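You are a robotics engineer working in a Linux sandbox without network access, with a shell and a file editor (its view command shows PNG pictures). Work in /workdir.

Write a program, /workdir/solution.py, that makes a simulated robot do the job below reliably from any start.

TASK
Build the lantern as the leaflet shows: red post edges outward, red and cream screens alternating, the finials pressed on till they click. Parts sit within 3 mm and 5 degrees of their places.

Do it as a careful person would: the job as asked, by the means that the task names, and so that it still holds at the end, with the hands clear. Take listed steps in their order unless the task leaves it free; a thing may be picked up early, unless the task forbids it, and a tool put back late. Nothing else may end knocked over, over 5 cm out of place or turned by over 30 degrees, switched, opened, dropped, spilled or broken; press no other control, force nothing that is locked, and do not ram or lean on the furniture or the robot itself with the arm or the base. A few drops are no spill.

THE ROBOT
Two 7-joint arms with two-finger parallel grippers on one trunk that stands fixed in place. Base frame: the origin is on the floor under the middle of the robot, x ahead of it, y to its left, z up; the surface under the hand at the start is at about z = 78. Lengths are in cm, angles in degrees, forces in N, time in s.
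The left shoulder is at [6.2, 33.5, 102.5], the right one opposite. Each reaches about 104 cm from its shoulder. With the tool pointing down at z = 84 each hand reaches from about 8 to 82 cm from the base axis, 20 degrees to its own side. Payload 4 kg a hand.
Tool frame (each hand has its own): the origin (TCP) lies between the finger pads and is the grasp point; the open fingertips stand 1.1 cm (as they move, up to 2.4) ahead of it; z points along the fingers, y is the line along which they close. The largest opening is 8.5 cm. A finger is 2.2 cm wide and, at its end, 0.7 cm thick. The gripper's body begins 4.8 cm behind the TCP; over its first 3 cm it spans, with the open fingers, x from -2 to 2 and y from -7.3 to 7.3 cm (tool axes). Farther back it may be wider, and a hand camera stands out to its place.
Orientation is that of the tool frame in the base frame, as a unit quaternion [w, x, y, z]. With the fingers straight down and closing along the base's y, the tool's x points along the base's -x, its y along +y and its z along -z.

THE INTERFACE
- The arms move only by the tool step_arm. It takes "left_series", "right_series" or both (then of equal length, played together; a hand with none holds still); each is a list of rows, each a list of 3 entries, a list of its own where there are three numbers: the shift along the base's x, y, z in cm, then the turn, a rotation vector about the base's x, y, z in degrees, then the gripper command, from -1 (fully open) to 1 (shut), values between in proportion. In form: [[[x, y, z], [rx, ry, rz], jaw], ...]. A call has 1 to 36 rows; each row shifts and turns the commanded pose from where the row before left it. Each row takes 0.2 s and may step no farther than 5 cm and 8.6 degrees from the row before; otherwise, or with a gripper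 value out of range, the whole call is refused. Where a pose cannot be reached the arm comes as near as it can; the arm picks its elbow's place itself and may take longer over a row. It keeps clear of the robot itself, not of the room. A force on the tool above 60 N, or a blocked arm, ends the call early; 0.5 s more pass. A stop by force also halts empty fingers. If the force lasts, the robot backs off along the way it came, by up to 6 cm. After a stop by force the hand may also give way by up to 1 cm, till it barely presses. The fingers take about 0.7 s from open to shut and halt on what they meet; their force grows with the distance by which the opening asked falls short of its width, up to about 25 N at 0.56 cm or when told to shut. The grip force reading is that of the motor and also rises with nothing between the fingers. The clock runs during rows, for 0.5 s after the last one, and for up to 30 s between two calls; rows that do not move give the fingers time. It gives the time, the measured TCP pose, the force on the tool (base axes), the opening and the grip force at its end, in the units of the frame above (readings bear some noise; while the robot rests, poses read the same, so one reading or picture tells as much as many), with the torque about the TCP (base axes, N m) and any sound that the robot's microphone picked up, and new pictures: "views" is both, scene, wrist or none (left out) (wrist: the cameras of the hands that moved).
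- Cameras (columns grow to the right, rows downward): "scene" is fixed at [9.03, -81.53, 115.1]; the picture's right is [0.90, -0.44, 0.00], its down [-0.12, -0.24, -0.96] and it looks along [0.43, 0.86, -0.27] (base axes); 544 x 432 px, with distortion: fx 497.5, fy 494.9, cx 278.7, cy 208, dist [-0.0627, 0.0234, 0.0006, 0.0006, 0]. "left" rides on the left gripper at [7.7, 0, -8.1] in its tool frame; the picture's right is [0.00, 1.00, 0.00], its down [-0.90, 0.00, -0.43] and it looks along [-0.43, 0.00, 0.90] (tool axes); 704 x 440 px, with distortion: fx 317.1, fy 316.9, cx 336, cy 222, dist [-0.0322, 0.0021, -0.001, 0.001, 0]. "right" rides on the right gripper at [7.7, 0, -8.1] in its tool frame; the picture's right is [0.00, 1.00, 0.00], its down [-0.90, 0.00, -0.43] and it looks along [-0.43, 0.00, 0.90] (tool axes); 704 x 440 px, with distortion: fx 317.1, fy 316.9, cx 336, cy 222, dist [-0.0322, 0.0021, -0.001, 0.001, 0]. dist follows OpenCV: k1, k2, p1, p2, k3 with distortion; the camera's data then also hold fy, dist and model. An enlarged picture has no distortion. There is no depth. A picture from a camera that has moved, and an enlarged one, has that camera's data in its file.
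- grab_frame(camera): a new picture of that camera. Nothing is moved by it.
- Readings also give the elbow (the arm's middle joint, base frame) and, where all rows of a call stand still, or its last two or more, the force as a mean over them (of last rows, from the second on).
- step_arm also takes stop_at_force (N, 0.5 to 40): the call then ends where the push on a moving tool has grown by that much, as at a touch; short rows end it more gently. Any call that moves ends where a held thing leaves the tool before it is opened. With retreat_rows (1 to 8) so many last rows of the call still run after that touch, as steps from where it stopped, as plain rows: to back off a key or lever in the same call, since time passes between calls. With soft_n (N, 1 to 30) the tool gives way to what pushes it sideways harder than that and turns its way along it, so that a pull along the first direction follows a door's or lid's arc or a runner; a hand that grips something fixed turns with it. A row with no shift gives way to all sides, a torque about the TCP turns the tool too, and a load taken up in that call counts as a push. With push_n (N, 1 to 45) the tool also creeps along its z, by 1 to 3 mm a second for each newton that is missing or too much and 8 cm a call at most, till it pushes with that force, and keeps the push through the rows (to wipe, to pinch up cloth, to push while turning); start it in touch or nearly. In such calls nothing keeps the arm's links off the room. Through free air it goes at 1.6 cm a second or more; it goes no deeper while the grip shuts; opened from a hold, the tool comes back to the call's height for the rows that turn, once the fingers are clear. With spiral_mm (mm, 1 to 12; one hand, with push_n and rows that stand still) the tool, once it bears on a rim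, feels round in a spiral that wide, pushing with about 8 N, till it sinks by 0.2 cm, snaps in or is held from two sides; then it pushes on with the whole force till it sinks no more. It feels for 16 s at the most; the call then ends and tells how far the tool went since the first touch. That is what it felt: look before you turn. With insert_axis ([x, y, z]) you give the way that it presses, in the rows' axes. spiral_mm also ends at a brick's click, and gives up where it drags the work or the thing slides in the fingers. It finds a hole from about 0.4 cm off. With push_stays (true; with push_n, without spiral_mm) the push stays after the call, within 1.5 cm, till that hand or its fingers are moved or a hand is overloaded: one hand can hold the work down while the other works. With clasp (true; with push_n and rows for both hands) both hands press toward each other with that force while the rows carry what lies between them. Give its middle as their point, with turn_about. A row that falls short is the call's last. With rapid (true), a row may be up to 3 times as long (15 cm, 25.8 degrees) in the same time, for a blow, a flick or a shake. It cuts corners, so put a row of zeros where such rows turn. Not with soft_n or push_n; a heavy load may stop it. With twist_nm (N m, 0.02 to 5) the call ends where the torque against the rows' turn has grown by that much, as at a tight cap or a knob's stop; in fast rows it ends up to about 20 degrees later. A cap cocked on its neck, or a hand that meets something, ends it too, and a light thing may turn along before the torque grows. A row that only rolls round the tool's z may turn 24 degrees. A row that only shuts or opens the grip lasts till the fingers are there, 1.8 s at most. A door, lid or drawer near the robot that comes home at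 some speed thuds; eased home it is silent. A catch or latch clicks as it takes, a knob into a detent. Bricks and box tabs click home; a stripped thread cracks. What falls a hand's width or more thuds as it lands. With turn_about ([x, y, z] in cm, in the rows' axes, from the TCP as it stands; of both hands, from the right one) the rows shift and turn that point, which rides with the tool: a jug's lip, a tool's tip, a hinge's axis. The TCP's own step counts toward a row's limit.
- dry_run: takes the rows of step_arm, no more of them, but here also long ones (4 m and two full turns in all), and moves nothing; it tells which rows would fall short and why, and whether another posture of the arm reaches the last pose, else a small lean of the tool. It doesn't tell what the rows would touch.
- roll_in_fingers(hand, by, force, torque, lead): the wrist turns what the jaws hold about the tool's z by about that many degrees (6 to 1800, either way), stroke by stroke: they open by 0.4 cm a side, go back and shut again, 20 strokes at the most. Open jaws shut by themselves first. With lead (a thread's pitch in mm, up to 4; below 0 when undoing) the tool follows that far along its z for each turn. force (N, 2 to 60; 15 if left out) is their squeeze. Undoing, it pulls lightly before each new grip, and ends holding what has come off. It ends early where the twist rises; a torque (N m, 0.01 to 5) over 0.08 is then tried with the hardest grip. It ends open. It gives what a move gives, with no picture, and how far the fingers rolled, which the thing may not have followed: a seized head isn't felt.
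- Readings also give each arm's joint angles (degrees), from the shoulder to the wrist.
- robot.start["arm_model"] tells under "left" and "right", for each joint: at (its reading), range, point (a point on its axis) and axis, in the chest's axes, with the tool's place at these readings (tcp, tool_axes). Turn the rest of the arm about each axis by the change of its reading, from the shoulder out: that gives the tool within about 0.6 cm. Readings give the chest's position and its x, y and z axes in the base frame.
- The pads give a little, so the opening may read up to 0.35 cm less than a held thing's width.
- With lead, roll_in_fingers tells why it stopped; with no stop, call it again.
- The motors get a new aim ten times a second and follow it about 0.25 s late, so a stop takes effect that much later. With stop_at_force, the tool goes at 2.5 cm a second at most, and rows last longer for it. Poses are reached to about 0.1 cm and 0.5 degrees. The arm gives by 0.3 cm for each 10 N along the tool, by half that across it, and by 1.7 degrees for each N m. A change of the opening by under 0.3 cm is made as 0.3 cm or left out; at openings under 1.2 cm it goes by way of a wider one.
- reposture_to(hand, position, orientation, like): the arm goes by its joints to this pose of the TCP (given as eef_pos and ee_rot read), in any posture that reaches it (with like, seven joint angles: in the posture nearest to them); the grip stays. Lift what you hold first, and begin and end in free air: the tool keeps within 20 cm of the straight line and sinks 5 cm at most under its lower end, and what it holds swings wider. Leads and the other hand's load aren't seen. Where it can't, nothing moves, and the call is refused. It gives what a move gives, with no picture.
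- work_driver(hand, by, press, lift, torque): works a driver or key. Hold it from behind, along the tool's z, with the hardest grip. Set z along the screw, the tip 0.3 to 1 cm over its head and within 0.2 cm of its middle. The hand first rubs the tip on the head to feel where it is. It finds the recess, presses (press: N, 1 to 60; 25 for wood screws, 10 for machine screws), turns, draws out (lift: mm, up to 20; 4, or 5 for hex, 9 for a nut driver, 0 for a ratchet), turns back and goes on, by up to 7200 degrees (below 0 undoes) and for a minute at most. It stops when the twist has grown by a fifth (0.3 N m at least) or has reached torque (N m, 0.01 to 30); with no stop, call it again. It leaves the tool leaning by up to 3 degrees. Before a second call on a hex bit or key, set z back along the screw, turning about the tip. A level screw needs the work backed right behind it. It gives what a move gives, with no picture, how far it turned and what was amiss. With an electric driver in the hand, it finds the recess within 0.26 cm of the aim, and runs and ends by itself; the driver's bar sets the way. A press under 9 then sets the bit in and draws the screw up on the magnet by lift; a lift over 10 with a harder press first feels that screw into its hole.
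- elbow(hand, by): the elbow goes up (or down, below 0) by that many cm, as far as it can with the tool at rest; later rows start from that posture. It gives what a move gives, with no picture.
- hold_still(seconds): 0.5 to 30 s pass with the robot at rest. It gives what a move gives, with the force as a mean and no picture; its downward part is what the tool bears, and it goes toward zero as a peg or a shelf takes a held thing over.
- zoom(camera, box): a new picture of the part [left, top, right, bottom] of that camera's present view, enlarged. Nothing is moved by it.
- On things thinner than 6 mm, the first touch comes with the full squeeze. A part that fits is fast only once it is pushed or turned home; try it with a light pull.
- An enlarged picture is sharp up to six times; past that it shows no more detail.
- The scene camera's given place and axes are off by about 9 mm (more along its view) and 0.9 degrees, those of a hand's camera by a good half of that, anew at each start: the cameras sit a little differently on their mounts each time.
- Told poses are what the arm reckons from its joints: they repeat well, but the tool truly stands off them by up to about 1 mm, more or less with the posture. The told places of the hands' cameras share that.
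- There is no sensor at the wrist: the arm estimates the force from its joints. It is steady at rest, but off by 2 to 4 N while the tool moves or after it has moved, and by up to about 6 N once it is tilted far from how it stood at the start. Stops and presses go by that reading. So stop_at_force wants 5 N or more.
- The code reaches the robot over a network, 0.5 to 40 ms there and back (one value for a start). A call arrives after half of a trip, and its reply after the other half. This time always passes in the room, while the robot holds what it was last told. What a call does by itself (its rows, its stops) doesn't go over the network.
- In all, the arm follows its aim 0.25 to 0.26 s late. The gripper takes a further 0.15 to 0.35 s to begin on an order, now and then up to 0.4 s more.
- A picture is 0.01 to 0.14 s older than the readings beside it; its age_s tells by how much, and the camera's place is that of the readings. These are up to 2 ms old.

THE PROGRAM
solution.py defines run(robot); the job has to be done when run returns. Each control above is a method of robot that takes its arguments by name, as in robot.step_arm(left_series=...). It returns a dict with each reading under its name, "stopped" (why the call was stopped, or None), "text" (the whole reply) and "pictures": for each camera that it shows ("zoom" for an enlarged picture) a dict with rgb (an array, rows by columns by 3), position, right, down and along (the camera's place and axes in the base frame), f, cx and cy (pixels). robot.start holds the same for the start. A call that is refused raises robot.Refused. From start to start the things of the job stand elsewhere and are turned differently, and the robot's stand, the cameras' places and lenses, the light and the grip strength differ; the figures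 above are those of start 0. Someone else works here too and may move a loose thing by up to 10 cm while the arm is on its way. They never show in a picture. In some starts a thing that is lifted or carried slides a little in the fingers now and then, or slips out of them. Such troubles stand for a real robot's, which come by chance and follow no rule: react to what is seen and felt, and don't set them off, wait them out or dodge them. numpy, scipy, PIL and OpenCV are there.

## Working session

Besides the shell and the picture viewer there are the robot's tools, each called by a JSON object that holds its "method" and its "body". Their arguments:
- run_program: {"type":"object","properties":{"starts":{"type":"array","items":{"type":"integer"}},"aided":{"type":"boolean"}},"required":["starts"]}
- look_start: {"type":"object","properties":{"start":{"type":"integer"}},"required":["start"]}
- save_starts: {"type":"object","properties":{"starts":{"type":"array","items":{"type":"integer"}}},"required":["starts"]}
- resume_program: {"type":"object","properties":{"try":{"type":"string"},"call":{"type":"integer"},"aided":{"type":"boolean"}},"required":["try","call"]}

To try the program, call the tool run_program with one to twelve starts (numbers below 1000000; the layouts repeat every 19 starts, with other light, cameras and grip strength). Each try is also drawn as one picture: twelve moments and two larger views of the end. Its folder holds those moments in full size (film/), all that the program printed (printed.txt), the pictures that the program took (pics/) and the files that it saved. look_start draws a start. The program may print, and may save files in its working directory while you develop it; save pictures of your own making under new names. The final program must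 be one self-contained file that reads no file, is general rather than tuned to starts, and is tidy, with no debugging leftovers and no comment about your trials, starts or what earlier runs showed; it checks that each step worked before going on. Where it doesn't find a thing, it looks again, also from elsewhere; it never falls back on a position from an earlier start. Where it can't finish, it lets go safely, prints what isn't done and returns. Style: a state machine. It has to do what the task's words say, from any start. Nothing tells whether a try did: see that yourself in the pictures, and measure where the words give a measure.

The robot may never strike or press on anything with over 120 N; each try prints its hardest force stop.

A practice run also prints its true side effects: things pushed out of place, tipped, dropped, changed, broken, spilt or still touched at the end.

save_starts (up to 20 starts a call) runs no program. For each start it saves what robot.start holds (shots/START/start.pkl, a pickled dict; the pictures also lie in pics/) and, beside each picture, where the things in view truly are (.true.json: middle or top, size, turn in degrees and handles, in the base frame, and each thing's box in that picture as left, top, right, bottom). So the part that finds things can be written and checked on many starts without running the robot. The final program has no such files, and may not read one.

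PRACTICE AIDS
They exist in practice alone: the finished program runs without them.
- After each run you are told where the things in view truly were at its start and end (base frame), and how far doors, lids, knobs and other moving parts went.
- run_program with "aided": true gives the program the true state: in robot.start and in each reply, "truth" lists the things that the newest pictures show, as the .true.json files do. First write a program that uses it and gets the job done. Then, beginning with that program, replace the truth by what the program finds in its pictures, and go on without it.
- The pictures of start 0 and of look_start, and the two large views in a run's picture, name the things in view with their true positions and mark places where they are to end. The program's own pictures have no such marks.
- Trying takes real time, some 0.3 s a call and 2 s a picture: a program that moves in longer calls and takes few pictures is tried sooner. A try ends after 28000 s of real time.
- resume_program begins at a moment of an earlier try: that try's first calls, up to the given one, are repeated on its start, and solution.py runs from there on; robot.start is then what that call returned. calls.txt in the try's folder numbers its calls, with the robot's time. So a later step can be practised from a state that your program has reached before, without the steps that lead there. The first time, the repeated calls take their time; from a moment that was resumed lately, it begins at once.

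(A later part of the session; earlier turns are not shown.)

```bash
cd /workdir && cat src/e_parts.py src/g_plan.py
```

```text
# ------------------------------------------------------------ how each kind of part is handled

class Grasp:
    """A way to take a part: the tool's pose in the part's frame, and the openings."""

    def __init__(self, tip, fingers, closing, width, spare, cost=0.0):
        self.tool = Pose(tip - fingertip(width) * fingers,
                         np.column_stack([np.cross(closing, fingers), closing, fingers]))
        self.width, self.gap, self.cost = width, min(width + spare, OPEN), cost
        self.narrowest = width      # the opening if the part turns in the grip
        self.direct = True          # fit for setting the part in, not just for moving it
        self.sag = 0.0              # how far the part could slide toward its foot and still be held


X, Y, Z = np.eye(3)


def both_ways(tip, fingers, closing, *rest, direct=True, sag=0.0):
    """A grasp, and the same with the camera on the other side.  To set a part in, the camera
    must not be on the side of its foot."""
    grasps = [Grasp(tip, fingers, sign * closing, *rest) for sign in (1, -1)]
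    for grasp in grasps:
        grasp.direct, grasp.sag = direct and grasp.tool.R[2, 0] > -0.3, sag
    return grasps


def tipped(fingers, toward, angle):
    return math.cos(math.radians(angle)) * fingers + math.sin(math.radians(angle)) * toward


def pad_dip(angle):
    """How far a pad's corner lies under the middle of its tip when the fingers are tipped."""
    return 1.1 * abs(math.sin(math.radians(angle)))


class Kind:
    """A kind of part.  Heights are those of the part over its seat."""

    name, shape, hand = "", None, "left"
    entry = hover = 0.0     # where it begins to go in; where it waits and is looked at
    sag = 0.0               # how far it could slide down and still be held from above
    ledges = ()             # where it can come to rest other than in its seat
    approach = 0.9          # from how far over the entry it may meet something
    release = -0.4          # how far down the hand heads with it
    home = 0.75             # under this height it is in
    stand_back = 0.0        # how far beside its seat it is looked at, for a plain background
    lift = 3.0              # what frees it from where it lay
    gate = 4.0              # how far back from a grasp the fingers are clear of it
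    height = 0.0
    symmetry = 360          # the least turn about z that changes nothing
    close_up = 6.0          # the size of a close look at it
    least_agreement = 0.5

    def fit_loose(self, part, views, others, scale=1.0):
        """A loose part's pose, from a guess that is good to some millimetres."""
        raise NotImplementedError

    def grasps(self, part):
        raise NotImplementedError

    def focus(self, part):
        """What to enlarge before taking it, and how large."""
        return part.middle, self.close_up

    def nearest_turn(self, seated, held):
        """Of the like poses in a seat, the one nearest to how the part is held."""
        return min((seated.spun(yaw) for yaw in range(0, 360, self.symmetry)), key=held.angle_to)


class RoundKind(Kind):
    """A part that is round about its axis and may stand or lie."""

    symmetry = 15
    radius = waist = 0.0    # waist: the middle of its thick part along the axis
    rock = 0.0              # how far its top may be propped up as it lies

    def resting(self, centre, direction=None):
        """Standing, or lying with its top toward that heading, its waist at the centre."""
        pose = Pose(centre) if direction is None else Pose.lying(centre, direction)
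        return Thing(self.shape, pose @ Pose([0, 0, -self.waist]))

    def nearest_turn(self, seated, held):
        return Pose(seated.p, swing(held.axis, UP) @ held.R)

    def fitter(self, part, views, others, scale=1.0):
        side = 0.28 * self.radius * scale
        lying = (0.04 * self.rock, side, side, 8 * scale, self.rock, 0)
        slack = lying if part.lying else (side, side, 0.05, 1, 1, 0)
        return Fit(part, views, slack, others, part.pose @ Pose([0, 0, self.waist]))

    def fit_loose(self, part, views, others, scale=1.0):
        return best_fit([self.fitter(part, views, others, scale)])

    def from_above(self, height, width, spare):
        """Grasps on a standing part, the fingers' lowest corner at that height."""
        grasps = []
        for yaw, tilt in itertools.product(range(0, 360, 30), (0, 25, -25)):
            fingers = tipped(-Z, heading(yaw), tilt)
            tip = (height + pad_dip(tilt)) * Z + heading(yaw) * (0.45 * self.radius * np.sign(tilt))
            grasps.append(Grasp(tip, fingers, heading(yaw + 90), width, spare, abs(tilt) / 25))
            grasps[-1].sag = self.sag
        return grasps


class Candle(RoundKind):
    name, shape = "candle", CANDLE
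    entry, hover, sag, gate, height, close_up = WELL_DEPTH, 5.5, 3.1, 6.0, CANDLE_HEIGHT, 13.0
    ledges, least_match = (WELL_DEPTH,), 1.55
    radius, waist, rock = CANDLE_RADIUS, CANDLE_BODY / 2, 7.0

    def grasps(self, part):
        if not part.lying:
            return self.from_above(2.6, 3.95, 1.8)
        grasps = []
        for tilt in (30, 40, 20, 10, 0, -15, -30):
            tip = vec(-1.5 + pad_dip(tilt), 0, 3.2 if tilt >= 20 else 2.8)
            grasps += both_ways(tip, tipped(-X, -Z, tilt), Y, 3.95, 1.5, abs(tilt - 35) / 25, direct=tilt >= 20)
        return grasps

    def likeness(self, light, red, yellow):
        return ramp(yellow, -0.09, -0.2) * ramp(light, -0.55, -0.25) * ramp(red, 0.25, 0.1)


class Finial(RoundKind):
    name, shape = "finial", FINIAL
    entry, hover, release, home, gate, height = PIN - RING_THICK, 2.6, 0.4, 0.6, 2.8, FINIAL_HEIGHT
    radius, waist, rock = FINIAL_RADIUS, 1.0, 1.0
    ledges, least_agreement, least_match = (entry,), 0.42, 1.2

    def grasps(self, part):
        if not part.lying:
            return self.from_above(0.3, 1.78, 1.0)
        grasps = []
        for tilt in (30, 40, 20, 0, -20, -35):
            low = -FINIAL_RADIUS + 0.15 + pad_dip(tilt)
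            for along in ((0.8, 1.1) if tilt >= 20 else (0.75, 0.2, 1.4)):
                grasps += both_ways(vec(low, 0, along), tipped(-X, -Z, tilt), Y, 1.78, 0.9,
                                    abs(tilt - 30) / 25 + abs(along - 0.8), direct=tilt >= 20)
        return grasps + [grasp for slant in range(-75, 76, 15) for grasp in self.by_the_ends(slant)]

    def by_the_ends(self, slant):
        """Grasps that close at that angle to a lying finial's axis, to get it out of a tight place.
        At a slant it may swing round between the pads."""
        closing, across, grasps = tipped(Z, Y, slant), tipped(Y, -Z, slant), []
        extent = np.vstack(cones(self.shape.profiles[0][0])) @ closing
        middle = (extent.min() + extent.max()) / 2 * closing + across[2] * FINIAL_HEIGHT / 2 * across
        for tilt, aside in itertools.product((0, 20, -20, 35, -35), (0, 0.5, -0.5)):
            tip = middle + (0.15 - FINIAL_RADIUS + pad_dip(tilt)) * X + (aside + tilt / 100) * across
            cost = 2 + abs(tilt) / 40 + abs(aside) + (4 + abs(math.sin(math.radians(2 * slant))) if slant else 0)
            grasps += both_ways(tip, tipped(-X, across, tilt), closing, np.ptp(extent), 0.9, cost, direct=False)
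        for grasp in grasps:
            grasp.narrowest = 2 * FINIAL_RADIUS
        return grasps

    def likeness(self, light, red, yellow):
        return ramp(yellow, 0.1, 0.3) * ramp(red, 0.45, 0.3) * ramp(light, -1.9, -1.4)


class Post(Kind):
    name, shape = "post", POST
    entry, hover, sag, lift, gate, height = TENON, 6.7, 4.6, 2.6, 7.0, POST_BODY + PIN
    ledges = (TENON,)

    def fit_loose(self, part, views, others, scale=1.0):
        """Fits it both ways round, as its tenon allows; the red edge decides."""
        fits = []
        for yaw in (0, 180):
            guess = part.at(part.pose.spun(yaw))
            found, score = fit(guess, views, (0.15 * scale, 0.15 * scale, 0.03, 0.3, 0.3, 2), others)
            fits.append((score + 0.5 * self.red_edge(found, views, others), score, found))
        _, score, found = max(fits, key=lambda each: each[0])
        return found, score

    @staticmethod
    def red_edge(part, views, others):
        """The share of the red edge's place that looks red."""
        line = part.pose @ np.linspace([0.7, 0, 1], [0.7, 0, POST_BODY - 0.5], 30)
        shares = []
        for view in views:
            colours = view.colours(line + 0.12 * unit(view.eye - line), [*others, part])
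            shares += list(colours[:, 0] > 2 * colours[:, 1] + 15)
        return np.mean(shares) if len(shares) > 8 else 0.3

    def focus(self, part):
        return part.pose @ [0, 0, POST_BODY - 0.5], 7.0

    def grasps(self, part):
        return both_ways(vec(-0.13, 0, POST_BODY - self.sag), -Z, X, 1.73, 1.6, sag=self.sag)


class Screen(Kind):
    name, shape, hand = "screen", SCREEN, "right"
    entry, hover, height, symmetry, close_up = POST_BODY, POST_BODY + PIN + 5.5, SCREEN_HEIGHT, 180, 12.0
    sag, gate, approach, home, stand_back = 5.0, 5.7, PIN + 0.9, 1.0, 1.2
    ledges = (POST_BODY, POST_BODY + PIN)

    def fit_loose(self, part, views, others, scale=1.0):
        return fit(part, views, (0.08 * scale, 0.25 * scale, 0.03, 0.15, 1.0 * scale, 0.7), others)

    def focus(self, part):
        return part.pose @ [0, 0, SCREEN_HEIGHT], 10.0

    def grasps(self, part):
        return [grasp for sag in (self.sag, self.sag - 1.2)
                for grasp in both_ways(vec(0, 0, SCREEN_HEIGHT - sag), -Z, X, 0.39, 1.3, 2 * (self.sag - sag), sag=sag)]

    @staticmethod
    def colour(part, views, others):
        """"red" or "cream", or None where too little of its panel shows."""
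        grid = itertools.product((-0.25, 0.25), np.linspace(-2.5, 2.5, 9), np.linspace(3, 10.6, 12))
        points = part.pose @ list(grid)
        facing = [view for view in views if abs(unit(view.eye - part.middle) @ part.pose.R[:, 0]) > 0.15]
        colours = np.vstack([np.zeros((0, 3))] + [view.colours(points, [*others, part]) for view in facing])
        if len(colours) < 20:
            return None
        red = np.mean(colours[:, 0] > 1.7 * colours[:, 1])
        return "red" if red > 0.55 else "cream" if red < 0.4 else None


class Ring(Kind):
    name, shape, hand = "ring", RING, "right"
    entry, hover, gate, height, symmetry, close_up = PIN, 3.2, 2.5, RING_THICK, 60, None
    ledges = (PIN,)

    def fit_loose(self, part, views, others, scale=1.0):
        return fit(part, views, (0.25 * scale, 0.25 * scale, 0.05, 0.2, 0.2, 1.5 * scale), others)

    def grasps(self, part):
        grasps = []
        for yaw, (depth, cost) in itertools.product(range(30, 360, 60), ((-0.6, 0), (0.15, 2))):
            grasps += both_ways(6.8 * heading(yaw) + depth * Z, -Z, heading(yaw), 3.33, 2.0, cost)
        return grasps


CANDLES, POSTS, SCREENS, RINGS, FINIALS = Candle(), Post(), Screen(), Ring(), Finial()
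KIND_OF = {kind.shape: kind for kind in (CANDLES, POSTS, SCREENS, RINGS, FINIALS)}


class Seat:
    """Where a part belongs, in the base's frame."""

    def __init__(self, kind, radius, yaw, height, colour=None):
        self.kind, self.colour = kind, colour
        self.pose = Pose.flat(radius * heading(yaw) + height * UP, yaw)
        self.filled = self.pressed = False
        self.failures = self.misses = self.relays = 0
        self.awkward = []           # poses of the hand from which the part would not go in

    @property
    def name(self):
        return f"{self.colour} {self.kind.name}" if self.colour else self.kind.name


def leaflet():
    """The leaflet's steps, each a list of seats."""
    return [[Seat(CANDLES, 0, 0, -WELL_DEPTH)],
            [Seat(POSTS, SOCKET_RADIUS, yaw, 0) for yaw in range(0, 360, 60)],
            [Seat(SCREENS, BAY_RADIUS, yaw, 0, "red") for yaw in range(30, 360, 120)],
            [Seat(SCREENS, BAY_RADIUS, yaw, 0, "cream") for yaw in range(90, 360, 120)],
            [Seat(RINGS, 0, 0, POST_BODY)],
            [Seat(FINIALS, SOCKET_RADIUS, yaw, POST_BODY + RING_THICK) for yaw in range(0, 360, 60)]]


# ------------------------------------------------------------------------- choosing poses

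STAND_OFF = 7.0         # how far back from a grasp the hand looks
BARRED = 100.0          # the cost of what cannot be done
LAY_PLACES = [(x, y) for x in (-18, -14.5, -11) for y in (-8.3, -5.2, 14.5)] + [(-14.5, 1), (-14.5, 6), (-6, 15)]


def effort(arm, *series):
    """For each index, the cost of the hardest of the series' poses."""
    strain = np.max([arm.strain(poses) for poses in series], axis=0)
    return strain ** 2 + BARRED * (strain > 1)


def crowding(gaps, least, ample):
    return 2 * ramp(gaps, ample, least) + BARRED * (gaps < least)


def vantage(arm, point, distance, obstacles, tilts=(-25, -12), yaws=range(0, 360, 20)):
    """An easy pose from which the camera shows the point and what lies round it."""
    poses = [arm.within_reach(arm.facing(point, distance, yaw, tilt)) for yaw in yaws for tilt in tilts]
    costs = effort(arm, poses) + crowding(clearance(arm.balls(), poses, obstacles), 1.0, 3.0)
    around = patch(point, 6, point[2] + 2)
    costs += [arm.pose.angle_to(pose) / 150 + 2 * (1 - arm.sees(pose, around, [])) for pose in poses]
    return poses[costs.argmin()] if costs.min() < BARRED else None


def lookout(arm, place, obstacles):
    """A pose beside the lantern from which the camera sees it nearly from the side."""
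    poses = [arm.facing(place + 11 * UP, distance, -yaw * arm.sign, tilt)
             for distance, yaw, tilt in itertools.product((43, 47, 39), (75, 85, 65, 95, 50), (40, 30))]
    costs = effort(arm, poses) + crowding(clearance(arm.balls(OPEN), poses, obstacles), 1.0, 3.0)
    return poses[np.argmin(costs + np.linspace(0, 0.3, len(poses)))]


def taking_cost(arm, part, grasp, obstacles, least=0.06):
    kind, pick = KIND_OF[part.shape], part.pose @ grasp.tool
    way = [pick] + [arm.within_reach(pick.backed(back)) for back in (1.2, kind.gate, STAND_OFF)]
    cost = grasp.cost + effort(arm, [pick], way[-1:])[0]
    if cost >= BARRED:
        return cost
    closing = np.vstack([hand_balls(grasp.gap), hand_balls(grasp.width)])
    tight = min(clearance(closing, [pick], obstacles)[0], clearance(hand_balls(grasp.gap), way, [*obstacles, part]).min())
    roomy = clearance(hand_balls(grasp.gap), [pose.raised(0.5) for pose in way], obstacles).min()
    hidden = 1 - arm.sees(way[-1], patch(kind.focus(part)[0], 0.6, kind.focus(part)[0][2]), obstacles)
    return cost + BARRED * (tight < least) + 2 * ramp(roomy, 0.6, 0) + 3 * hidden


def placings(arm, kind, goal, load, gap, obstacles):
    """The tool's poses that put a part held in that way at the goal, and their costs."""
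    poses = [goal.spun(yaw) @ load.inv() for yaw in range(0, 360, kind.symmetry)]
    low = [pose.raised(max(kind.release, 0)) for pose in poses]
    gaps = np.minimum(*(clearance(hand_balls(gap), each, obstacles)
                        for each in (low, [pose.backed(kind.gate) for pose in low])))
    return poses, effort(arm, poses, [pose.raised(kind.hover - kind.sag) for pose in poses]) + crowding(gaps, 0.05, 0.5)


def best_take(arm, parts, obstacles, goal=None, detour=6.0):
    """The cost, part and grasp of the easiest take, for setting the part at the goal if one is
    given; detour is the cost of having to lay it down and take it again."""
    options = [(detour if goal and not grasp.direct else 0, part, grasp)
               for part in parts for grasp in KIND_OF[part.shape].grasps(part)]
    best = (BARRED, None, None)
    for cost, part, grasp in sorted(options, key=lambda option: option[0] + option[2].cost):
        if cost + grasp.cost >= best[0]:
            break
        others = [other for other in obstacles if other is not part]
        cost += taking_cost(arm, part, grasp, others)
        if goal and grasp.direct and cost < best[0]:
            cost += placings(arm, KIND_OF[part.shape], goal, grasp.tool.inv(), grasp.gap, others)[1].min()
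        if cost < best[0]:
            best = (cost, part, grasp)
    return best


def lay_place(arm, grasp, was, bench, obstacles, later):
    """Where to put the round part in the hand down, so that it is easy to take among the later obstacles."""
    kind, lying, best = KIND_OF[was.shape], was.lying, (BARRED, None)
    for place, direction in itertools.product(LAY_PLACES, range(0, 360, 45)):
        centre = bench.trays["left"].pose @ [*place, 0]
        centre[2] = bench.floor_at(centre) + (kind.radius if lying else kind.waist)
        part = kind.resting(centre, direction if lying else None)
        part = part if lying else part.at(part.pose.spun(direction))
        if norm(part.middle - was.middle) < 2 or clearance(part.balls, [Pose(0.5 * UP)], [*obstacles, *later])[0] < 0.4:
            continue
        cost = taking_cost(arm, part, grasp, obstacles)
        if cost < best[0]:
            cost += min(taking_cost(arm, part, each, later) for each in kind.grasps(part) if each.direct)
        if cost < best[0]:
            best = (cost, part)
    return best[1]


def base_place(bench, arms):
    """The nearest pose of the base in which both arms reach all of the lantern."""
    def overreach(point):
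        return max(norm((point - arms[side].shoulder)[:2]) - most for side, most in (("left", 58.5), ("right", 55.0)))

    base = bench.base
    if overreach(base.pose.p) <= 0:
        return base.pose
    edge = (bench.trays["left"].pose @ [POST_BOARD[0, 0], POST_BOARD[0, 1], 0])[0]
    poses = [base.pose.shifted(vec(x, y, 0)) for x in np.arange(0, -30, -0.5) for y in np.arange(-10, 10.1, 0.5)]
    poses = [pose for pose in poses if overreach(pose.p) < -1.2 and pose.p[0] > edge + 2]
    for pose in sorted(poses, key=lambda pose: norm(pose.p - base.pose.p)):
        rims = np.array([each @ BASE.balls[:, :3] for each in [base.pose, *leg(base.pose, pose)]])
        room = np.min([tray.distance(rims).min(1) for tray in bench.trays.values()], axis=0)
        if room.min() >= min(room[0], 1.0):
            return pose
    return base.pose
```

```bash
cd /workdir && cat src/f_bench.py
```

```text
# ------------------------------------------------------------------ what stands on the table

SOCKETS = [placed(rectangle(-0.55, 0.55, -0.45, 0.45), 60 * k, (SOCKET_RADIUS, 0))[::-1] for k in range(6)]
BASE_LOOPS = [polygon(9.7), polygon(2.12, 12)[::-1], *SOCKETS]
RING_LOOPS = [polygon(9.8), polygon(5.73, 6, 30)[::-1], *SOCKETS]
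TRAYS = {"left": (POST_TRAY, POST_BOARD), "right": (SCREEN_TRAY, SCREEN_BOARD)}
RACKS = {POSTS: [Pose.flat([x, y, RACK_TOP], -90) for x, y in RACK_PLACES],
         SCREENS: [Pose([x, y, BOARD]) for x, y in SLOT_PLACES]}
TRAY_YAWS = range(-40, 41, 2)
BARE_WOOD = {"left": ((-18, -7), (-12, -7), (-15, 1), (-15, 7)), "right": ((-6, -8.5), (-6, 8.5), (8, -8.5), (8, 8.5))}
WORK_AREA = (10, -62), (92, 58)


def ramp(value, zero, one):
    return np.clip((value - zero) / (one - zero), 0, 1)


def tint(rgb, wood):
    """How much lighter, redder and yellower than the trays' wood."""
    ratio = np.log((rgb + 6) / (wood + 6))
    return ratio[..., 1], ratio[..., 0] - ratio[..., 1], ratio[..., 1] - ratio[..., 2]


def patch(centre, radius, height):
    return np.array([[centre[0] + x, centre[1] + y, height]
                     for x, y in itertools.product(np.linspace(-radius, radius, 7), repeat=2)])


def find_flat(shape, loops, height, rise, yaws, views, others=()):
    """A thing whose outline lies at that height, rise over its origin; None if not seen."""
    matches = [Plan(view, height, *WORK_AREA, 0.33, others).match(loops, yaws) for view in views]
    fits = [Fit(Thing(shape, pose.raised(-rise)), views, (0.5, 0.5, 0.3, 0.4, 0.4, 2), others)
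            for pose, score in matches if score > 0.25]
    thing, score = best_fit(fits) if fits else (None, 0)
    return thing.at(Pose.flat([*thing.pose.p[:2], height - rise], thing.pose.yaw)) if score > 0.6 else None


class Bench:
    """The trays, the lantern so far and the loose parts, as last seen."""

    def __init__(self):
        self.trays = {}
        self.base = None
        self.loose = []
        self.steps = leaflet()
        self.fences = []

    @property
    def seats(self):
        return [seat for step in self.steps for seat in step]

    def seated(self, seat):
        return Thing(seat.kind.shape, self.base.pose @ seat.pose, seat.colour)

    def lantern(self):
        return [self.base] + [self.seated(seat) for seat in self.seats if seat.filled] if self.base else []

    def finished(self, place):
        """The trays and the whole lantern, its base at that pose."""
        parts = [Thing(seat.kind.shape, place @ seat.pose) for seat in self.seats if seat.kind is not CANDLES]
        return [*self.trays.values(), Thing(BASE, place), *parts]

    def top(self):
        """How high the lantern stands over its base."""
        return max([0] + [seat.pose.p[2] + seat.kind.height for seat in self.seats if seat.filled])

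    def things(self):
        return [*self.trays.values(), *self.lantern(), *self.loose]

    def parts(self, kind, colour=None):
        return [part for part in self.loose if part.shape is kind.shape and part.colour == colour]

    def lacks(self, kind):
        """How many parts of that kind are still needed and not known."""
        needed = sum(seat.kind is kind and not seat.filled for seat in self.seats)
        return needed - sum(part.shape is kind.shape for part in self.loose)

    def floor_at(self, point):
        """The height of the table, tray or base under the point."""
        heights = [TABLE_Z]
        for thing in [*self.trays.values(), *self.lantern()[:1]]:
            local = thing.pose.inv() @ point
            heights += [thing.pose.p[2] + prism.high for prism in thing.shape.prisms
                        if np.ptp(prism.plan, axis=0).min() > 3 and prism.distance(np.r_[local[:2], prism.low + 0.1]) < 0]
        return max(heights)

    def fence_in(self):
        """Keeps the hands high beside the trays and behind the base, where other things stand."""
        left, right = self.trays["left"].pose, self.trays["right"].pose
        self.fences = [Thing(Shape().solid(rectangle(-25, 40, 21, 60), 0, 11), left),
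                       Thing(Shape().solid(rectangle(-20, 40, -60, -13), 0, 8), right)]
        behind = max(self.base.pose.p[0] + 13, (left @ [7.5, -11, 0])[0])
        sides = (right @ [24, 15, 0])[1], (left @ [6.5, -5, 0])[1]
        stand = Shape()
        for distance, height in ((0, 6), (4, 13), (9, 26)):
            stand.solid(rectangle(behind + distance, behind + 35, *sides), 0, height)
        self.fences.append(Thing(stand, Pose([0, 0, TABLE_Z])))

    def rack(self, kind):
        """The parts of that kind, where their tray would hold them."""
        return [Thing(kind.shape, self.trays[kind.hand].pose @ place) for place in RACKS[kind]]

    def is_new(self, part):
        return all(other.shape is not part.shape or norm(other.middle - part.middle) > 1.5
                   for other in self.things())

    def calibrate(self, arm, kind, views):
        """Measures the arm's camera on its tray or the ring, then notes what the tray holds."""
        racked = self.parts(kind)
        if len(views) < 3:
            raise Setback(f"the {arm.side} camera can't be brought round its tray")
        arm.gauge(views, rough=True)
        ring = kind is SCREENS and find_flat(RING, RING_LOOPS, TABLE_Z + RING_REST + RING_THICK, RING_THICK,
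                                             range(0, 60, 3), views, racked)
        for _ in range(2):
            target, arm.mount = mount_by_target(ring or self.trays[arm.side], views, racked, arm.mount)
            arm.gauge(views)
            if ring:
                ring = target
                self.loose = [ring] + racked
            self.spot_tray(arm.side, views)
        tray = self.trays[arm.side]
        bare = tray.pose @ np.vstack([patch(place, 2, BOARD) for place in BARE_WOOD[arm.side]])
        arm.wood = np.median(np.vstack([view.colours(bare, self.loose) for view in views]), axis=0)
        self.loose = [part for part in self.loose if part not in racked]
        self.spot_racked(kind, views)
        if self.lacks(kind) > 3:
            raise Setback(f"the {arm.side} camera's pictures do not agree with its tray")

    def spot_tray(self, side, views):
        shape, board = TRAYS[side]
        tray = find_flat(shape, [board], TABLE_Z + BOARD, BOARD, TRAY_YAWS, views, self.loose)
        found = tray is not None and norm(tray.pose.p - self.trays.get(side, tray).pose.p) < 12
        if found:
            self.trays[side] = tray
        return found

    def spot(self, kind, arm):
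        """Notes the loose parts of that kind in the arm's newest picture."""
        if isinstance(kind, RoundKind):
            self.spot_round(kind, arm)
        elif kind is RINGS:
            self.spot_ring(arm.latest)
        else:
            self.spot_tray(kind.hand, [arm.latest])
            self.spot_racked(kind, [arm.latest])

    def spot_racked(self, kind, views):
        """Notes the posts or screens that stand in their tray."""
        places = [part for part in self.rack(kind) if self.is_new(part)]
        for place in places:
            others = self.things() + [other for other in places if other is not place]
            others = [other for other in others if norm(other.pose.p - place.pose.p) > 1]
            part, score = kind.fit_loose(place, views, others)
            if kind is SCREENS:
                part.colour = kind.colour(part, views, others)
            if score > kind.least_agreement and (part.colour or kind is POSTS):
                self.loose.append(part)

    def spot_ring(self, view):
        others = [thing for thing in self.things() if thing.shape is not SCREEN_TRAY]
        finds = []
        for rest in (RING_REST, BOARD, 0):
            ring = find_flat(RING, RING_LOOPS, TABLE_Z + rest + RING_THICK, RING_THICK, range(0, 60, 3), [view], others)
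            if ring:
                finds.append(RINGS.fit_loose(ring, [view], others))
        if finds:
            self.loose.append(max(finds, key=lambda each: each[1])[0])

    def likeness(self, kind, view, wood, middle, span, fineness):
        """A plan round the middle, and how much each cell of it looks like that kind of part."""
        low, high = np.maximum(middle[:2] - span, WORK_AREA[0]), np.minimum(middle[:2] + span, WORK_AREA[1])
        others = [thing for thing in self.things() if thing.shape not in (POST_TRAY, SCREEN_TRAY, BASE)]
        plan = Plan(view, TABLE_Z + BOARD / 2 + kind.radius, low, high, kind.radius / fineness, others)
        if kind is FINIALS:
            plan.valid &= ~plan.behind(self.base)
        likeness = np.float32(kind.likeness(*tint(plan.rgb, wood)) * plan.valid)
        disc = cv2.getStructuringElement(cv2.MORPH_ELLIPSE, (int(0.7 * fineness) | 1,) * 2)
        return plan, cv2.morphologyEx(likeness, cv2.MORPH_CLOSE, disc)

    def spot_round(self, kind, arm):
        """Notes the candle or the finials in the arm's newest picture: blobs of the right
        colour and size, each then tried in an enlarged picture, standing and lying."""
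        view = arm.latest
        plan, likeness = self.likeness(kind, view, arm.wood, view.eye, 30, 6)
        blobs = cv2.GaussianBlur(likeness, (0, 0), 3.5) - cv2.GaussianBlur(likeness, (0, 0), 11)
        peaks = np.argwhere((blobs == ndimage.maximum_filter(blobs, 9)) & (blobs > 0.2))
        for peak in sorted(peaks, key=lambda at: -blobs[tuple(at)])[:len(self.parts(kind)) + self.lacks(kind) + 3]:
            point = plan.point(*peak)
            known = any(thing.hides(point[None], view.eye, 0.1)[0] for thing in self.parts(kind) + self.fences)
            if self.lacks(kind) > 0 and not known:
                part = self.identify(kind, arm.zoom(point, kind.close_up), arm.wood, point)
                if part and self.is_new(part):
                    self.loose.append(part)

    def identify(self, kind, view, wood, point):
        """The round part that shows on the sight line through the point, or None."""
        plan, likeness = self.likeness(kind, view, wood, point, 4 * kind.radius, 12)
        others, guesses, finds = self.things(), [], []
        floors = (TABLE_Z, TABLE_Z + BOARD, TABLE_Z + RACK_TOP, TABLE_Z + BASE_HEIGHT)
        for floor, direction in itertools.product(floors, (None, *range(0, 360, 15))):
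            centre = at_height(view.eye, point, floor + (kind.waist if direction is None else kind.radius))
            if any(abs(self.floor_at(centre + kind.radius * heading(yaw)) - floor) < 0.06 for yaw in range(0, 360, 60)):
                part, overlap = plan.overlap(kind.resting(centre, direction), likeness, 10)
                centre = part.pose @ [0, 0, kind.waist]
                free = all(other.distance(centre) > 0.6 * kind.radius for other in others if other.shape is POST)
                if free and abs(self.floor_at(centre) - floor) < 0.06:
                    guesses.append((overlap, part))
        while guesses and len(finds) < 4:
            guess = max(guesses, key=lambda each: (not each[1].lying, each[0]))[1]
            guesses = [each for each in guesses if angle_between(each[1].pose.axis, guess.pose.axis) > 40]
            finds.append(self.match_round(kind, guess, view, plan, likeness))
        match, part = max(finds, key=lambda each: each[0], default=(0, None))
        return part if match > kind.least_match else None

    def match_round(self, kind, guess, view, plan, likeness):
        """Fits a round part; gives how well its edges, its colour and its flame bear it out."""
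        others = self.things()
        part, score = kind.fit_loose(guess, [view], others, 0.8)
        flame = agreement(Thing(FLAME, part.pose), [view], [*others, part]) if kind is CANDLES else 0
        return score + plan.overlap(part, likeness, 1)[1] + flame / 2, part

    def confirm(self, part, views, wood):
        """Sees whether a loose part is still there; gives it as it now shows, or forgets it."""
        kind = KIND_OF[part.shape]
        self.loose.remove(part)
        if isinstance(kind, RoundKind):
            plan, likeness = self.likeness(kind, views[-1], wood, part.middle, 4 * kind.radius, 12)
            match, part = self.match_round(kind, part, views[-1], plan, likeness)
            there = match > kind.least_match - 0.1
        else:
            part, score = kind.fit_loose(part, views, self.things())
            there = score > kind.least_agreement
        if there:
            self.loose.append(part)
        return part if there else None

    def frame(self):
        """The lantern as one thing.  The screens have play, so they only hide."""
        shape = Shape().add(BASE, Pose())
        for seat in self.seats:
            if seat.filled:
                shape.add(seat.kind.shape, seat.pose, seat.kind in (POSTS, RINGS, FINIALS))
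        return Thing(shape, self.base.pose)

    def set_base(self, pose):
        """Notes the base's pose; of its six like turns, the one nearest to the last."""
        last = self.base.pose.yaw if self.base else 0
        self.base = Thing(BASE, Pose.flat([*pose.p[:2], TABLE_Z + BASE_HEIGHT], last + wrap(pose.yaw - last, 60)))

    def refit_base(self, views, others=(), least=0.5):
        """Fits the lantern as it stands; tells whether it was about where it was thought to be."""
        frame, others = self.frame(), [*others, *self.loose]
        found, score = fit(frame, views, (0.15, 0.15, 0.04, 0.05, 0.05, 0.8), others)
        if score < 0.62:
            fits = [Fit(frame.at(frame.pose.spun(yaw)), views, (0.5, 0.5, 0.04, 0.05, 0.05, 1.5), others)
                    for yaw in (0, -3, 3)]
            moved, better = best_fit(fits, 2)
            found, score = (moved, better) if better > score + 0.03 else (found, score)
        if score > least:
            self.set_base(found.pose)
        return score > least

    def spot_base(self, view, others=()):
        """Finds the base afresh, with whatever stands on it."""
        others, trays = [*others, *self.loose], list(self.trays.values())
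        if self.base:
            fits = [Fit(each, [view], (0.4, 0.4, 0.04, 0.05, 0.05, 1.8), others) for each in sweep(self.frame(), view, trays)]
            found, score = best_fit(fits) if fits else (None, 0)
            if score > 0.5:
                self.set_base(found.pose)
                return True
        found = find_flat(BASE, BASE_LOOPS, TABLE_Z + BASE_HEIGHT, 0, range(0, 60, 3), [view], others)
        if found and all(tray.distance(found.pose.p) > 7 for tray in trays):
            self.set_base(found.pose)
            return True
        return False

    def pinned(self, seat, views, others):
        """A finial's seat, centred on the pin as it shows: first with the hole round it, then by itself."""
        pose, others = self.seated(seat).pose, [*others, self.seated(self.steps[-2][0])]
        post, away = pose.raised(-POST_BODY - RING_THICK), unit((pose.p - views[-1].eye) * [1, 1, 0])
        guess = best_fit([Fit(Thing(PIN_IN_HOLE, post.shifted(step * away)), views[-1:], (0.1, 0.1, 0.01, 0, 0, 0), others[:-1])
                          for step in (0, -0.2, 0.2, -0.4, 0.4)], 5)[0]
        pin, score = fit(Thing(POST_PIN, guess.pose), views[-1:], (0.05, 0.05, 0.02, 0, 0, 0), others)
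        return Pose([*pin.pose.p[:2], pose.p[2]], pose.R) if score > 0.5 else pose

    def is_seated(self, seat, views):
        """Whether the part shows in its seat; one that is hidden is taken on trust."""
        part = self.seated(seat)
        others = [thing for thing in self.things() if thing.shape is not part.shape
                  or norm(thing.pose.p - part.pose.p) > 0.1]
        if not traces_of(part, views, others, 0):
            return seat.filled
        found, score = fit(part, views, (0.1, 0.1, 0.15, 0.5, 0.5, 1), others, Pose(part.middle, part.pose.R))
        return score > 0.4 and norm(found.middle - part.middle) < 0.35
```

```bash
cd /workdir && cat src/h_job.py
```

```text
# ------------------------------------------------------------------------------- the job

class State(enum.Enum):
    SURVEY = enum.auto()        # find the trays and the base
    CALIBRATE = enum.auto()     # measure the cameras' mounts
    NEXT = enum.auto()          # what the leaflet asks for next
    CHOOSE = enum.auto()        # which part, and how to take it
    TAKE = enum.auto()
    RELAY = enum.auto()         # lay it down where it can be taken better
    SHIFT = enum.auto()         # draw the base within reach of both arms
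    CARRY = enum.auto()
    ALIGN = enum.auto()
    INSERT = enum.auto()
    CHECK = enum.auto()
    PRESS = enum.auto()
    INSPECT = enum.auto()
    RECOVER = enum.auto()
    FINISH = enum.auto()
    DONE = enum.auto()


TOUCH = 8.0             # the force that counts as a touch
LIGHT_TOUCH = 6.0
MOST_FAILURES = 6       # at one seat
MOST_MISSES = 18        # tries in which a part comes down beside its seat
MOST_SETBACKS = 30
MOST_STATES = 450


class Job:
    """The state machine.  Each state is a method that gives the next state."""

    def __init__(self, robot):
        self.rig = Rig(robot)
        self.arms = {side: Arm(self.rig, side) for side in ("left", "right")}
        self.arm = self.arms["right"]
        self.bench = Bench()
        self.seat = self.part = self.grasp = None
        self.goal = None        # the tool's pose with the held part in its seat
        self.taken = None       # the held part as it was taken, in the tool's frame
        self.sunk = 0.0         # how far it has slid down since
        self.falls = {}         # how far it may have, each with what speaks against it
        self.lost_at = None     # where a part was before it went missing
        self.calibrated = False
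        self.setbacks = self.relays = self.shifts = self.inspections = 0

    def run(self):
        state = State.SURVEY
        for count in itertools.count():
            if state is State.DONE:
                break
            if count > MOST_STATES:
                state = State.FINISH
            try:
                state = getattr(self, state.name.lower())()
            except Setback as setback:
                print(f"{state.name.lower()}: {setback}")
                state = State.RECOVER
        self.report()

    def report(self):
        undone = [f"{seat.name} not in place" for seat in self.bench.seats if not seat.filled]
        undone += ["finial not pressed home" for seat in self.bench.steps[-1] if seat.filled and not seat.pressed]
        print("not done: " + ", ".join(undone) if undone else "the lantern is built")

    # moving about

    def obstacles(self, arm=None):
        hands = [Thing(HAND, other.pose) for other in self.arms.values() if other is not (arm or self.arm)]
        unknown = [] if self.bench.fences else [Thing(UNKNOWN, Pose(TABLE_Z * UP))]
        return self.bench.things() + self.bench.fences + hands + unknown

    def park(self, arm):
        if norm(arm.pose.p - arm.rest.p) > 2:
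            poses = [arm.rest.spun(yaw) for yaw in range(0, 360, 30)]
            costs = effort(arm, poses) + [arm.pose.angle_to(pose) / 300 for pose in poses]
            arm.travel(poses[costs.argmin()], self.obstacles(arm))

    def use(self, side):
        """Gives that arm the room; the other one keeps its camera on the lantern."""
        self.arm, other = self.arms[side], self.arms["left" if side == "right" else "right"]
        if self.calibrated:
            bench = self.bench
            pose = lookout(other, base_place(bench, self.arms).p, bench.things() + bench.fences)
            if norm(other.pose.p - pose.p) > 3 or other.pose.angle_to(pose) > 8:
                if Thing(HAND, pose).distance(self.arm.pose @ self.arm.balls()[:, :3]).min() < 7:
                    self.park(self.arm)
                other.travel(pose, self.obstacles(other), None if other.load else OPEN)
        else:
            self.park(other)
        return self.arm

    def aside(self, point, size):
        """An enlarged picture from the hand that is not at work."""
        return [arm.zoom(point, size) for arm in self.arms.values() if arm is not self.arm]

    def look_at(self, point, distance=36.0, **choices):
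        """A picture of the point from above, or None where the arm can't get there."""
        pose = vantage(self.arm, point, distance, self.obstacles(), **choices)
        if pose is None:
            return None
        self.arm.travel(pose, self.obstacles())
        return self.arm.look()

    def carrier(self):
        return next((arm for arm in self.arms.values() if arm.load), None)

    def in_hand(self):
        arm = self.arm
        return [arm.held, Thing(fingers_shape(arm.width), arm.pose)] if arm.load else []

    def search(self, kind):
        """Looks from place to place till all the parts of that kind are known."""
        bench = self.bench
        left, right, base = bench.trays["left"].pose, bench.trays["right"].pose, bench.base.pose
        places = {"left": [left @ [x, y, 1] for x, y in ((-13, -5), (0, -3), (-13, -22), (-12, 12), (4, -20), (3, 13))],
                  "right": [right @ [x, y, 1] for x, y in ((2, 0), (15, 3), (-3, 18), (14, 20))]}
        tour = [(kind.hand, place) for place in places.pop(kind.hand)] + [(kind.hand, base.p)]
        tour += [(side, place) for side in places for place in places[side]]
        if self.lost_at is not None:
            tour.insert(0, (self.arm.side, np.r_[self.lost_at[:2], TABLE_Z + 1]))
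        self.lost_at = None
        for side, place in tour:
            if bench.lacks(kind) > 0 and self.use(side) and self.look_at(place):
                bench.spot(kind, self.arm)

    def locate_base(self, views):
        """Brings the base's pose up to date; if it isn't there, finds it afresh and breaks off."""
        bench = self.bench
        middle = bench.base.pose.p + bench.top() * UP
        if bench.refit_base(views, self.in_hand()):
            return
        if bench.refit_base(self.aside(middle, 40), self.in_hand()):
            bench.refit_base(views, self.in_hand(), least=0.35)
            return
        for shift in (vec(0, 0, 0), vec(-6, 6, 0), vec(-6, -6, 0)):
            view = self.look_at(middle + shift, 32)
            if view and bench.spot_base(view, self.in_hand()):
                raise Setback("the base had to be found again")
        raise Setback("the base is not to be seen")

    def verify(self, seat, view):
        """Makes sure that the part is in its seat, from other sides if the view leaves a doubt."""
        point = self.bench.seated(seat).pose @ [0, 0, seat.kind.height]
        for yaws in (None, range(0, 180, 20), range(180, 360, 20)):
            view = self.look_at(point, 24, yaws=yaws, tilts=(0, -10)) if yaws else view
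            if view and self.bench.is_seated(seat, [view]):
                return
        seat.filled, self.lost_at = False, point
        raise Setback(f"the {seat.name} is not in its place")

    # getting to know the bench

    def survey(self):
        self.bench = bench = Bench()
        places = np.roll([(47, 22), (60, 20), (38, 18), (50, 32)], -self.setbacks, axis=0)
        for side in ("right", "left"):
            self.arm = arm = self.arms[side]
            if arm.is_wound():
                arm.unwind(self.obstacles())
            for x, y in places:
                view = self.look_at(vec(x, y * arm.sign, TABLE_Z), 44, tilts=(-12, -20))
                if view and side not in bench.trays:
                    arm.gauge([view], rough=True)
                    bench.spot_tray(side, [view])
                if view and side in bench.trays and (bench.base or bench.spot_base(view) or side == "right"):
                    break
        if len(bench.trays) < 2 or not bench.base:
            raise Setback("the trays and the base are not all to be seen")
        bench.fence_in()
        return State.CALIBRATE

    def calibrate(self):
        bench = self.bench
        for side, kind in (("right", SCREENS), ("left", POSTS)):
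            arm, tray = self.use(side), bench.trays[side]
            bench.loose += bench.rack(kind)
            point = tray.pose @ [-6 if side == "left" else 3, 0, 2]
            outward = azimuth(point - arm.shoulder) + 180
            yaws = [outward + offset for offset in (-135, -45, 45, 135)]
            if wrap(azimuth(-arm.pose.R[:, 0]) - outward) > 0:
                yaws.reverse()
            views = [self.look_at(point, 35, tilts=(0, -10, -20), yaws=[yaw]) for yaw in yaws]
            bench.calibrate(arm, kind, [view for view in views if view])
            bench.refit_base([view for view in views if view])
        self.calibrated = True
        for kind in (CANDLES, FINIALS):
            if kind is FINIALS:
                bench.spot(kind, self.arm)
            self.search(kind)
        return State.NEXT

    # one part after another

    def next(self):
        bench = self.bench
        self.seat = None
        if not any(seat.filled for seat in bench.seats) and self.relays < 6 and self.choose_misplaced():
            return State.TAKE
        for step in bench.steps:
            empty = [seat for seat in step if not seat.filled]
            if empty:
                shoulder = self.arms[empty[0].kind.hand].shoulder
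                self.seat = max(empty, key=lambda seat: norm(bench.seated(seat).pose.p - shoulder))
                return State.CHOOSE
        self.seat = next((seat for seat in bench.steps[-1] if not seat.pressed), None)
        return State.PRESS if self.seat else State.INSPECT

    def choose_misplaced(self):
        """Picks a finial that lies in the base's way or that the lantern would shut in."""
        bench, arm = self.bench, self.arms["left"]
        place = base_place(bench, self.arms)
        way = np.array([pose.p for pose in leg(bench.base.pose, place)])
        for part in bench.parts(FINIALS):
            nearest = norm((way - part.middle)[:, :2]).min()
            blocks = len(way) > 1 and nearest < 12.5
            if blocks or nearest < 18 and not best_take(arm, [part], bench.finished(place))[1]:
                _, self.part, self.grasp = best_take(arm, [part], self.obstacles(arm))
                if self.part:
                    self.use("left")
                    return True
        return False

    def choose(self):
        bench, seat = self.bench, self.seat
        parts = bench.parts(seat.kind, seat.colour)
        if not parts or self.lost_at is not None:
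            self.search(seat.kind)
            parts = bench.parts(seat.kind, seat.colour)
        goal = base_place(bench, self.arms) @ seat.pose if seat.kind is CANDLES else bench.seated(seat).pose
        for side in sorted(self.arms, key=lambda side: side != seat.kind.hand):
            arm = self.arms[side]
            obstacles = [thing for thing in self.obstacles(arm) if thing.shape is not HAND]
            _, self.part, self.grasp = best_take(arm, parts, obstacles, goal, 6 + 10 * seat.relays)
            if self.part:
                self.use(side)
                return State.TAKE
        bench.loose = [part for part in bench.loose if part not in parts]
        raise Setback(f"no {seat.name} can be taken" if parts else f"no {seat.name} is to be seen")

    def take(self):
        arm, bench, grasp, kind = self.arm, self.bench, self.grasp, KIND_OF[self.part.shape]
        planned = self.part.pose @ grasp.tool
        arm.travel(arm.within_reach(planned.backed(STAND_OFF)), self.obstacles(), grasp.gap)
        point, size = kind.focus(self.part)
        views = [arm.look()] + ([arm.zoom(point, size)] if size else [])
        part = bench.confirm(self.part, views, arm.wood)
        if part is None:
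            self.lost_at = point
            raise Setback(f"the {kind.name} is not where it was")
        others = [thing for thing in self.obstacles() if thing is not part]
        if taking_cost(arm, part, grasp, others, least=-0.08) >= BARRED:
            raise Setback(f"the {kind.name} lies otherwise than it seemed")
        pick = part.pose @ grasp.tool
        gate = arm.within_reach(pick.backed(kind.gate))
        arm.move(arm.within_reach(pick.backed(STAND_OFF)), gate)
        short = arm.feel(pick, TOUCH)
        width = arm.set_gap(0) if short < 0.5 else 0
        if not 0.97 * grasp.narrowest - 0.3 < width < 1.03 * grasp.width + 0.3:
            arm.set_gap(grasp.gap)
            arm.move(gate)
            raise Setback(f"the fingers did not get the {kind.name}")
        bench.loose.remove(part)
        self.part, nominal, lies = part, grasp.tool.inv(), arm.pose.inv() @ part.pose
        arm.grasp, arm.width, arm.load = grasp, width, part.at(Pose([lies.p[0], nominal.p[1], lies.p[2]], nominal.R))
        self.goal, self.taken, self.sunk, self.falls = None, arm.load, 0.0, {0.0: 0.0}
        if arm.feel(arm.within_reach(arm.pose.raised(kind.lift)), 25, careful=(0.6, 0)) > 0.5:
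            arm.let_go(grasp.gap)
            raise Setback(f"the {kind.name} does not come away")
        return self.onward()

    def onward(self):
        """Where the part in the hand goes."""
        if self.seat is None or not self.grasp.direct:
            return State.RELAY
        far = norm(base_place(self.bench, self.arms).p - self.bench.base.pose.p) > 0.1
        return State.SHIFT if self.seat.kind is CANDLES and far and self.shifts < 4 else State.CARRY

    def relay(self):
        self.relays += 1
        self.lay_down()
        if self.seat:
            self.seat.relays += 1
            if self.seat.relays > 3:
                raise Setback(f"the {self.seat.name} can't be taken the right way")
        return State.NEXT

    def lay_down(self):
        """Lays a round part on a free place, or any other where it was taken."""
        arm, bench, part = self.use(self.carrier().side), self.bench, self.part
        kind = KIND_OF[part.shape]
        if isinstance(kind, RoundKind):
            later = [thing for thing in bench.things() if thing.shape is not BASE]
            later += bench.fences + bench.finished(base_place(bench, self.arms))
            part = lay_place(arm, self.grasp, part, bench, self.obstacles(), later) or part
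        goal = part.pose @ arm.load.pose.inv()
        arm.travel(arm.within_reach(goal.raised(kind.lift)), self.obstacles())
        arm.feel(goal.raised(-0.1), TOUCH)
        bench.loose.append(part)
        arm.let_go(self.grasp.gap)
        arm.move(arm.within_reach(arm.pose.backed(STAND_OFF)))

    def shift(self):
        """Draws the base along by the shut fingers in its well."""
        self.shifts += 1
        bench = self.bench
        arm = self.use("left" if self.arms["right"].load else "right")
        arm.travel(self.fingers_on(bench.base.pose.p + STAND_OFF * UP), self.obstacles(), 0)
        self.locate_base([arm.look()])
        well, place = bench.base.pose.p, base_place(bench, self.arms).p
        inside, way = Pose(well + (fingertip(0) - 1.1) * UP, arm.pose.R), unit(place - well)
        arm.move(inside.raised(2.2))
        if arm.feel(inside, TOUCH) < 0.3:
            arm.feel(inside.shifted(place - well + 0.8 * way), 30, careful=(1.2, 1.0))
            arm.move(arm.pose.shifted(-0.8 * way))
            bench.base = bench.base.at(bench.base.pose.shifted((arm.pose.p - well) * [1, 1, 0]))
        arm.move(arm.pose.raised(STAND_OFF + 3))
        bench.spot_base(arm.look())
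        self.locate_base([arm.latest])
        return self.onward()

    def fingers_on(self, point):
        """An easy pose with the shut fingers straight down and their tips at the point."""
        arm = self.arm
        poses = [arm.within_reach(Pose(point + fingertip(0) * UP, tool_axes(yaw))) for yaw in range(0, 360, 15)]
        costs = effort(arm, poses) + crowding(clearance(hand_balls(0), poses, self.obstacles()), 0.3, 1.0)
        return poses[np.argmin(costs + [arm.pose.angle_to(pose) / 150 for pose in poses])]

    def carry(self):
        arm = self.use(self.carrier().side)
        seat, obstacles = self.seat, self.obstacles()
        seated = self.bench.seated(seat).pose
        poses, costs = placings(arm, seat.kind, seated, arm.load.pose, self.grasp.gap, obstacles)
        costs += [arm.pose.angle_to(pose) / 400 + sum(pose.angle_to(bad) < 35 for bad in seat.awkward) for pose in poses]
        self.goal = poses[costs.argmin()]
        hover = self.goal.raised(seat.kind.hover).shifted(-seat.kind.stand_back * self.goal.R[:, 0])
        if seat.kind is FINIALS:
            pin = seated @ patch([0, 0], 0.35, seat.kind.entry)
            beside = [hover.shifted(distance * heading(yaw)) for distance in (0, 1, 2.5, 4) for yaw in range(0, 360, 45)]
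            hover = max(beside, key=lambda pose: arm.sees(pose, pin, []))
        arm.travel(arm.within_reach(hover), obstacles)
        return State.ALIGN

    def align(self):
        """Sees how the part sits in the fingers and where its seat is."""
        arm, bench, seat, kind = self.arm, self.bench, self.seat, self.seat.kind
        views, aside = [arm.look()], []
        if kind.close_up:
            views.append(arm.zoom((arm.held.pose.p + bench.seated(seat).pose @ [0, 0, kind.entry]) / 2, kind.close_up))
        if kind.sag or seat.misses % 4 == 3:
            taken = self.taken.at(arm.pose @ self.taken.pose)
            aside = self.aside(taken.middle - kind.sag / 2 * UP,
                               np.ptp(taken.corners[:, 2]) + kind.sag + 4 + 8 * (kind is RINGS))
        self.sunk = arm.see_load(self.taken, views, aside, bench.things(), self.falls)
        self.locate_base(views)
        seated = bench.pinned(seat, views, self.in_hand()) if kind is FINIALS else bench.seated(seat).pose
        tries = max(seat.misses - 1, 0)
        dither = 0.075 * math.sqrt(tries) * heading(azimuth(arm.pose.R[:, 1]) + 137.5 * tries)
        self.goal = kind.nearest_turn(seated, arm.held.pose).shifted(dither) @ arm.load.pose.inv()
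        return State.INSERT

    def lower(self, height, force, **manner):
        """Lowers the part to that height over its seat or till it meets the force; gives its height.

        A small error in the hand's turn is left as it is and made up for at the part's foot.
        """
        arm, goal = self.arm, self.goal
        if arm.aim.angle_to(goal) < 0.6 and arm.pose.angle_to(goal) < 1:
            goal = Pose(goal.p + (goal.R - arm.pose.R) @ arm.load.pose.p, arm.aim.R)
        arm.feel(goal.raised(height), force, **manner)
        return arm.pose.p[2] - goal.p[2]

    def insert(self):
        """Feels the part into its seat, lightly past the entry and firmly to the bottom."""
        arm, seat, kind = self.arm, self.seat, self.seat.kind
        clicks, inside = self.rig.clicks, max(kind.entry - 0.9, kind.release)
        arm.move(arm.within_reach(self.goal.raised(kind.hover)))
        over = kind.entry + kind.approach - 0.1
        if self.lower(over, TOUCH) > over + 0.3:
            return self.withdraw()
        height = self.lower(inside, LIGHT_TOUCH, careful=(4, 0), pace=0.15)
        if inside + 0.15 < height and all(abs(height - ledge) > 0.95 for ledge in kind.ledges):
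            height = self.lower(inside, TOUCH, careful=(4, 0), pace=0.15)
        spare = max(self.sunk, 0)
        for force in (TOUCH, 2 * TOUCH):
            if kind.release + 0.15 < height < max(inside + 0.15, kind.home) and (force == TOUCH or height > kind.home):
                height = self.lower(kind.release - spare, force, careful=(0.4, 1.4 + spare))
        if not -0.7 < height < kind.home:
            return self.withdraw()
        self.locate_base([arm.look()])
        if norm((arm.held.pose.p - self.bench.seated(seat).pose.p)[:2]) > 0.6:
            return self.withdraw()
        seat.filled, seat.pressed = True, self.rig.clicks > clicks
        arm.let_go(self.grasp.gap)
        arm.move(arm.within_reach(arm.pose.backed(STAND_OFF)))
        return State.CHECK

    def withdraw(self):
        """Notes what the stop tells of the part's place in the fingers, and lifts it for another try."""
        arm, seat, kind = self.arm, self.seat, self.seat.kind
        height = (arm.pose @ self.taken.pose).p[2] - self.bench.seated(seat).pose.p[2]
        falls = [height - level for level in kind.ledges + (0,) * bool(kind.sag)]
        falls = [fall for fall in falls if -0.95 < fall < kind.sag + 0.95]
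        self.falls = {fall: 0.1 * min(abs(fall - self.sunk), 1) for fall in falls or [self.sunk]}
        seat.misses += 1
        if seat.misses % 6 == 0:
            seat.awkward.append(self.goal)
        clear = kind.entry + kind.approach + max(0, *self.falls)
        arm.feel(arm.pose.raised(max(clear - height, 0.5)), 30, careful=(0.4, 0))
        if seat.misses > MOST_MISSES:
            raise Setback(f"the {seat.name} does not go in")
        return State.CARRY

    def check(self):
        self.verify(self.seat, self.arm.look())
        return State.NEXT

    def press(self):
        """Presses a finial down with the shut fingers till it clicks."""
        bench, seat = self.bench, self.seat

        def top():
            return bench.seated(seat).pose @ [0, 0, FINIAL_HEIGHT]

        arm = self.use("left" if norm((top() - self.arms["left"].shoulder)[:2]) < 65 else "right")
        above = self.fingers_on(top() + 5 * UP)
        arm.travel(above, self.obstacles(), 0)
        self.locate_base([arm.look()])
        self.verify(seat, arm.latest)
        arm.travel(above, self.obstacles())
        home = arm.within_reach(Pose(top() + fingertip(0) * UP, swing(arm.pose.axis, -UP) @ arm.pose.R))
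        arm.move(home.raised(1.0))
        clicks = self.rig.clicks
        for force in (22, 36):
            if self.rig.clicks == clicks:
                arm.feel(home.raised(-2.8), force, careful=(0, 4))
        seat.pressed = self.rig.clicks > clicks
        arm.move(arm.within_reach(home.raised(2.5)))
        if not seat.pressed:
            raise Setback("the finial did not click")
        return State.NEXT

    def inspect(self):
        """Looks the lantern over from three sides; the ring and the finials hold all the rest."""
        bench, arm = self.bench, self.use("left")
        point = bench.base.pose.p + 9 * UP
        outward = azimuth(point - arm.shoulder) + 180
        views = [self.look_at(point, 34, tilts=(10, 0, -10), yaws=[outward + offset]) for offset in (-120, 0, 120)]
        views = [view for view in views if view]
        self.locate_base(views)
        for seat in bench.steps[-2] + bench.steps[-1]:
            seat.filled = bench.is_seated(seat, views)
        self.inspections += 1
        missing = [seat for seat in bench.seats if not seat.filled]
        return State.NEXT if missing and self.inspections < 3 and missing[0].kind is FINIALS else State.FINISH

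    # trouble

    def recover(self):
        self.setbacks += 1
        if self.seat:
            self.seat.failures += 1
        if self.setbacks > MOST_SETBACKS or (self.seat.failures if self.seat else 0) > MOST_FAILURES:
            return State.FINISH
        if not self.calibrated:
            return State.SURVEY if self.setbacks < 4 else State.FINISH
        for arm in self.arms.values():
            if arm.dropped:
                self.lost_at, arm.dropped = arm.dropped.middle, None
        if self.seat and self.goal and self.carrier():
            self.seat.awkward.append(self.goal)
        return self.onward() if self.carrier() else State.NEXT

    def finish(self):
        """Lets go safely and takes the hands away."""
        for step in (self.lay_down, self.set_down_here):
            with contextlib.suppress(Setback):
                if self.carrier():
                    step()
        for arm in (self.arm, *self.arms.values()):
            with contextlib.suppress(Setback):
                self.park(arm)
        return State.DONE

    def set_down_here(self):
        arm = self.carrier()
        arm.feel(arm.pose.raised(TABLE_Z - arm.held.corners[:, 2].min()), TOUCH)
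        arm.let_go(arm.grasp.gap)
        arm.move(arm.within_reach(arm.pose.backed(STAND_OFF)))


def run(robot):
    Job(robot).run()
```

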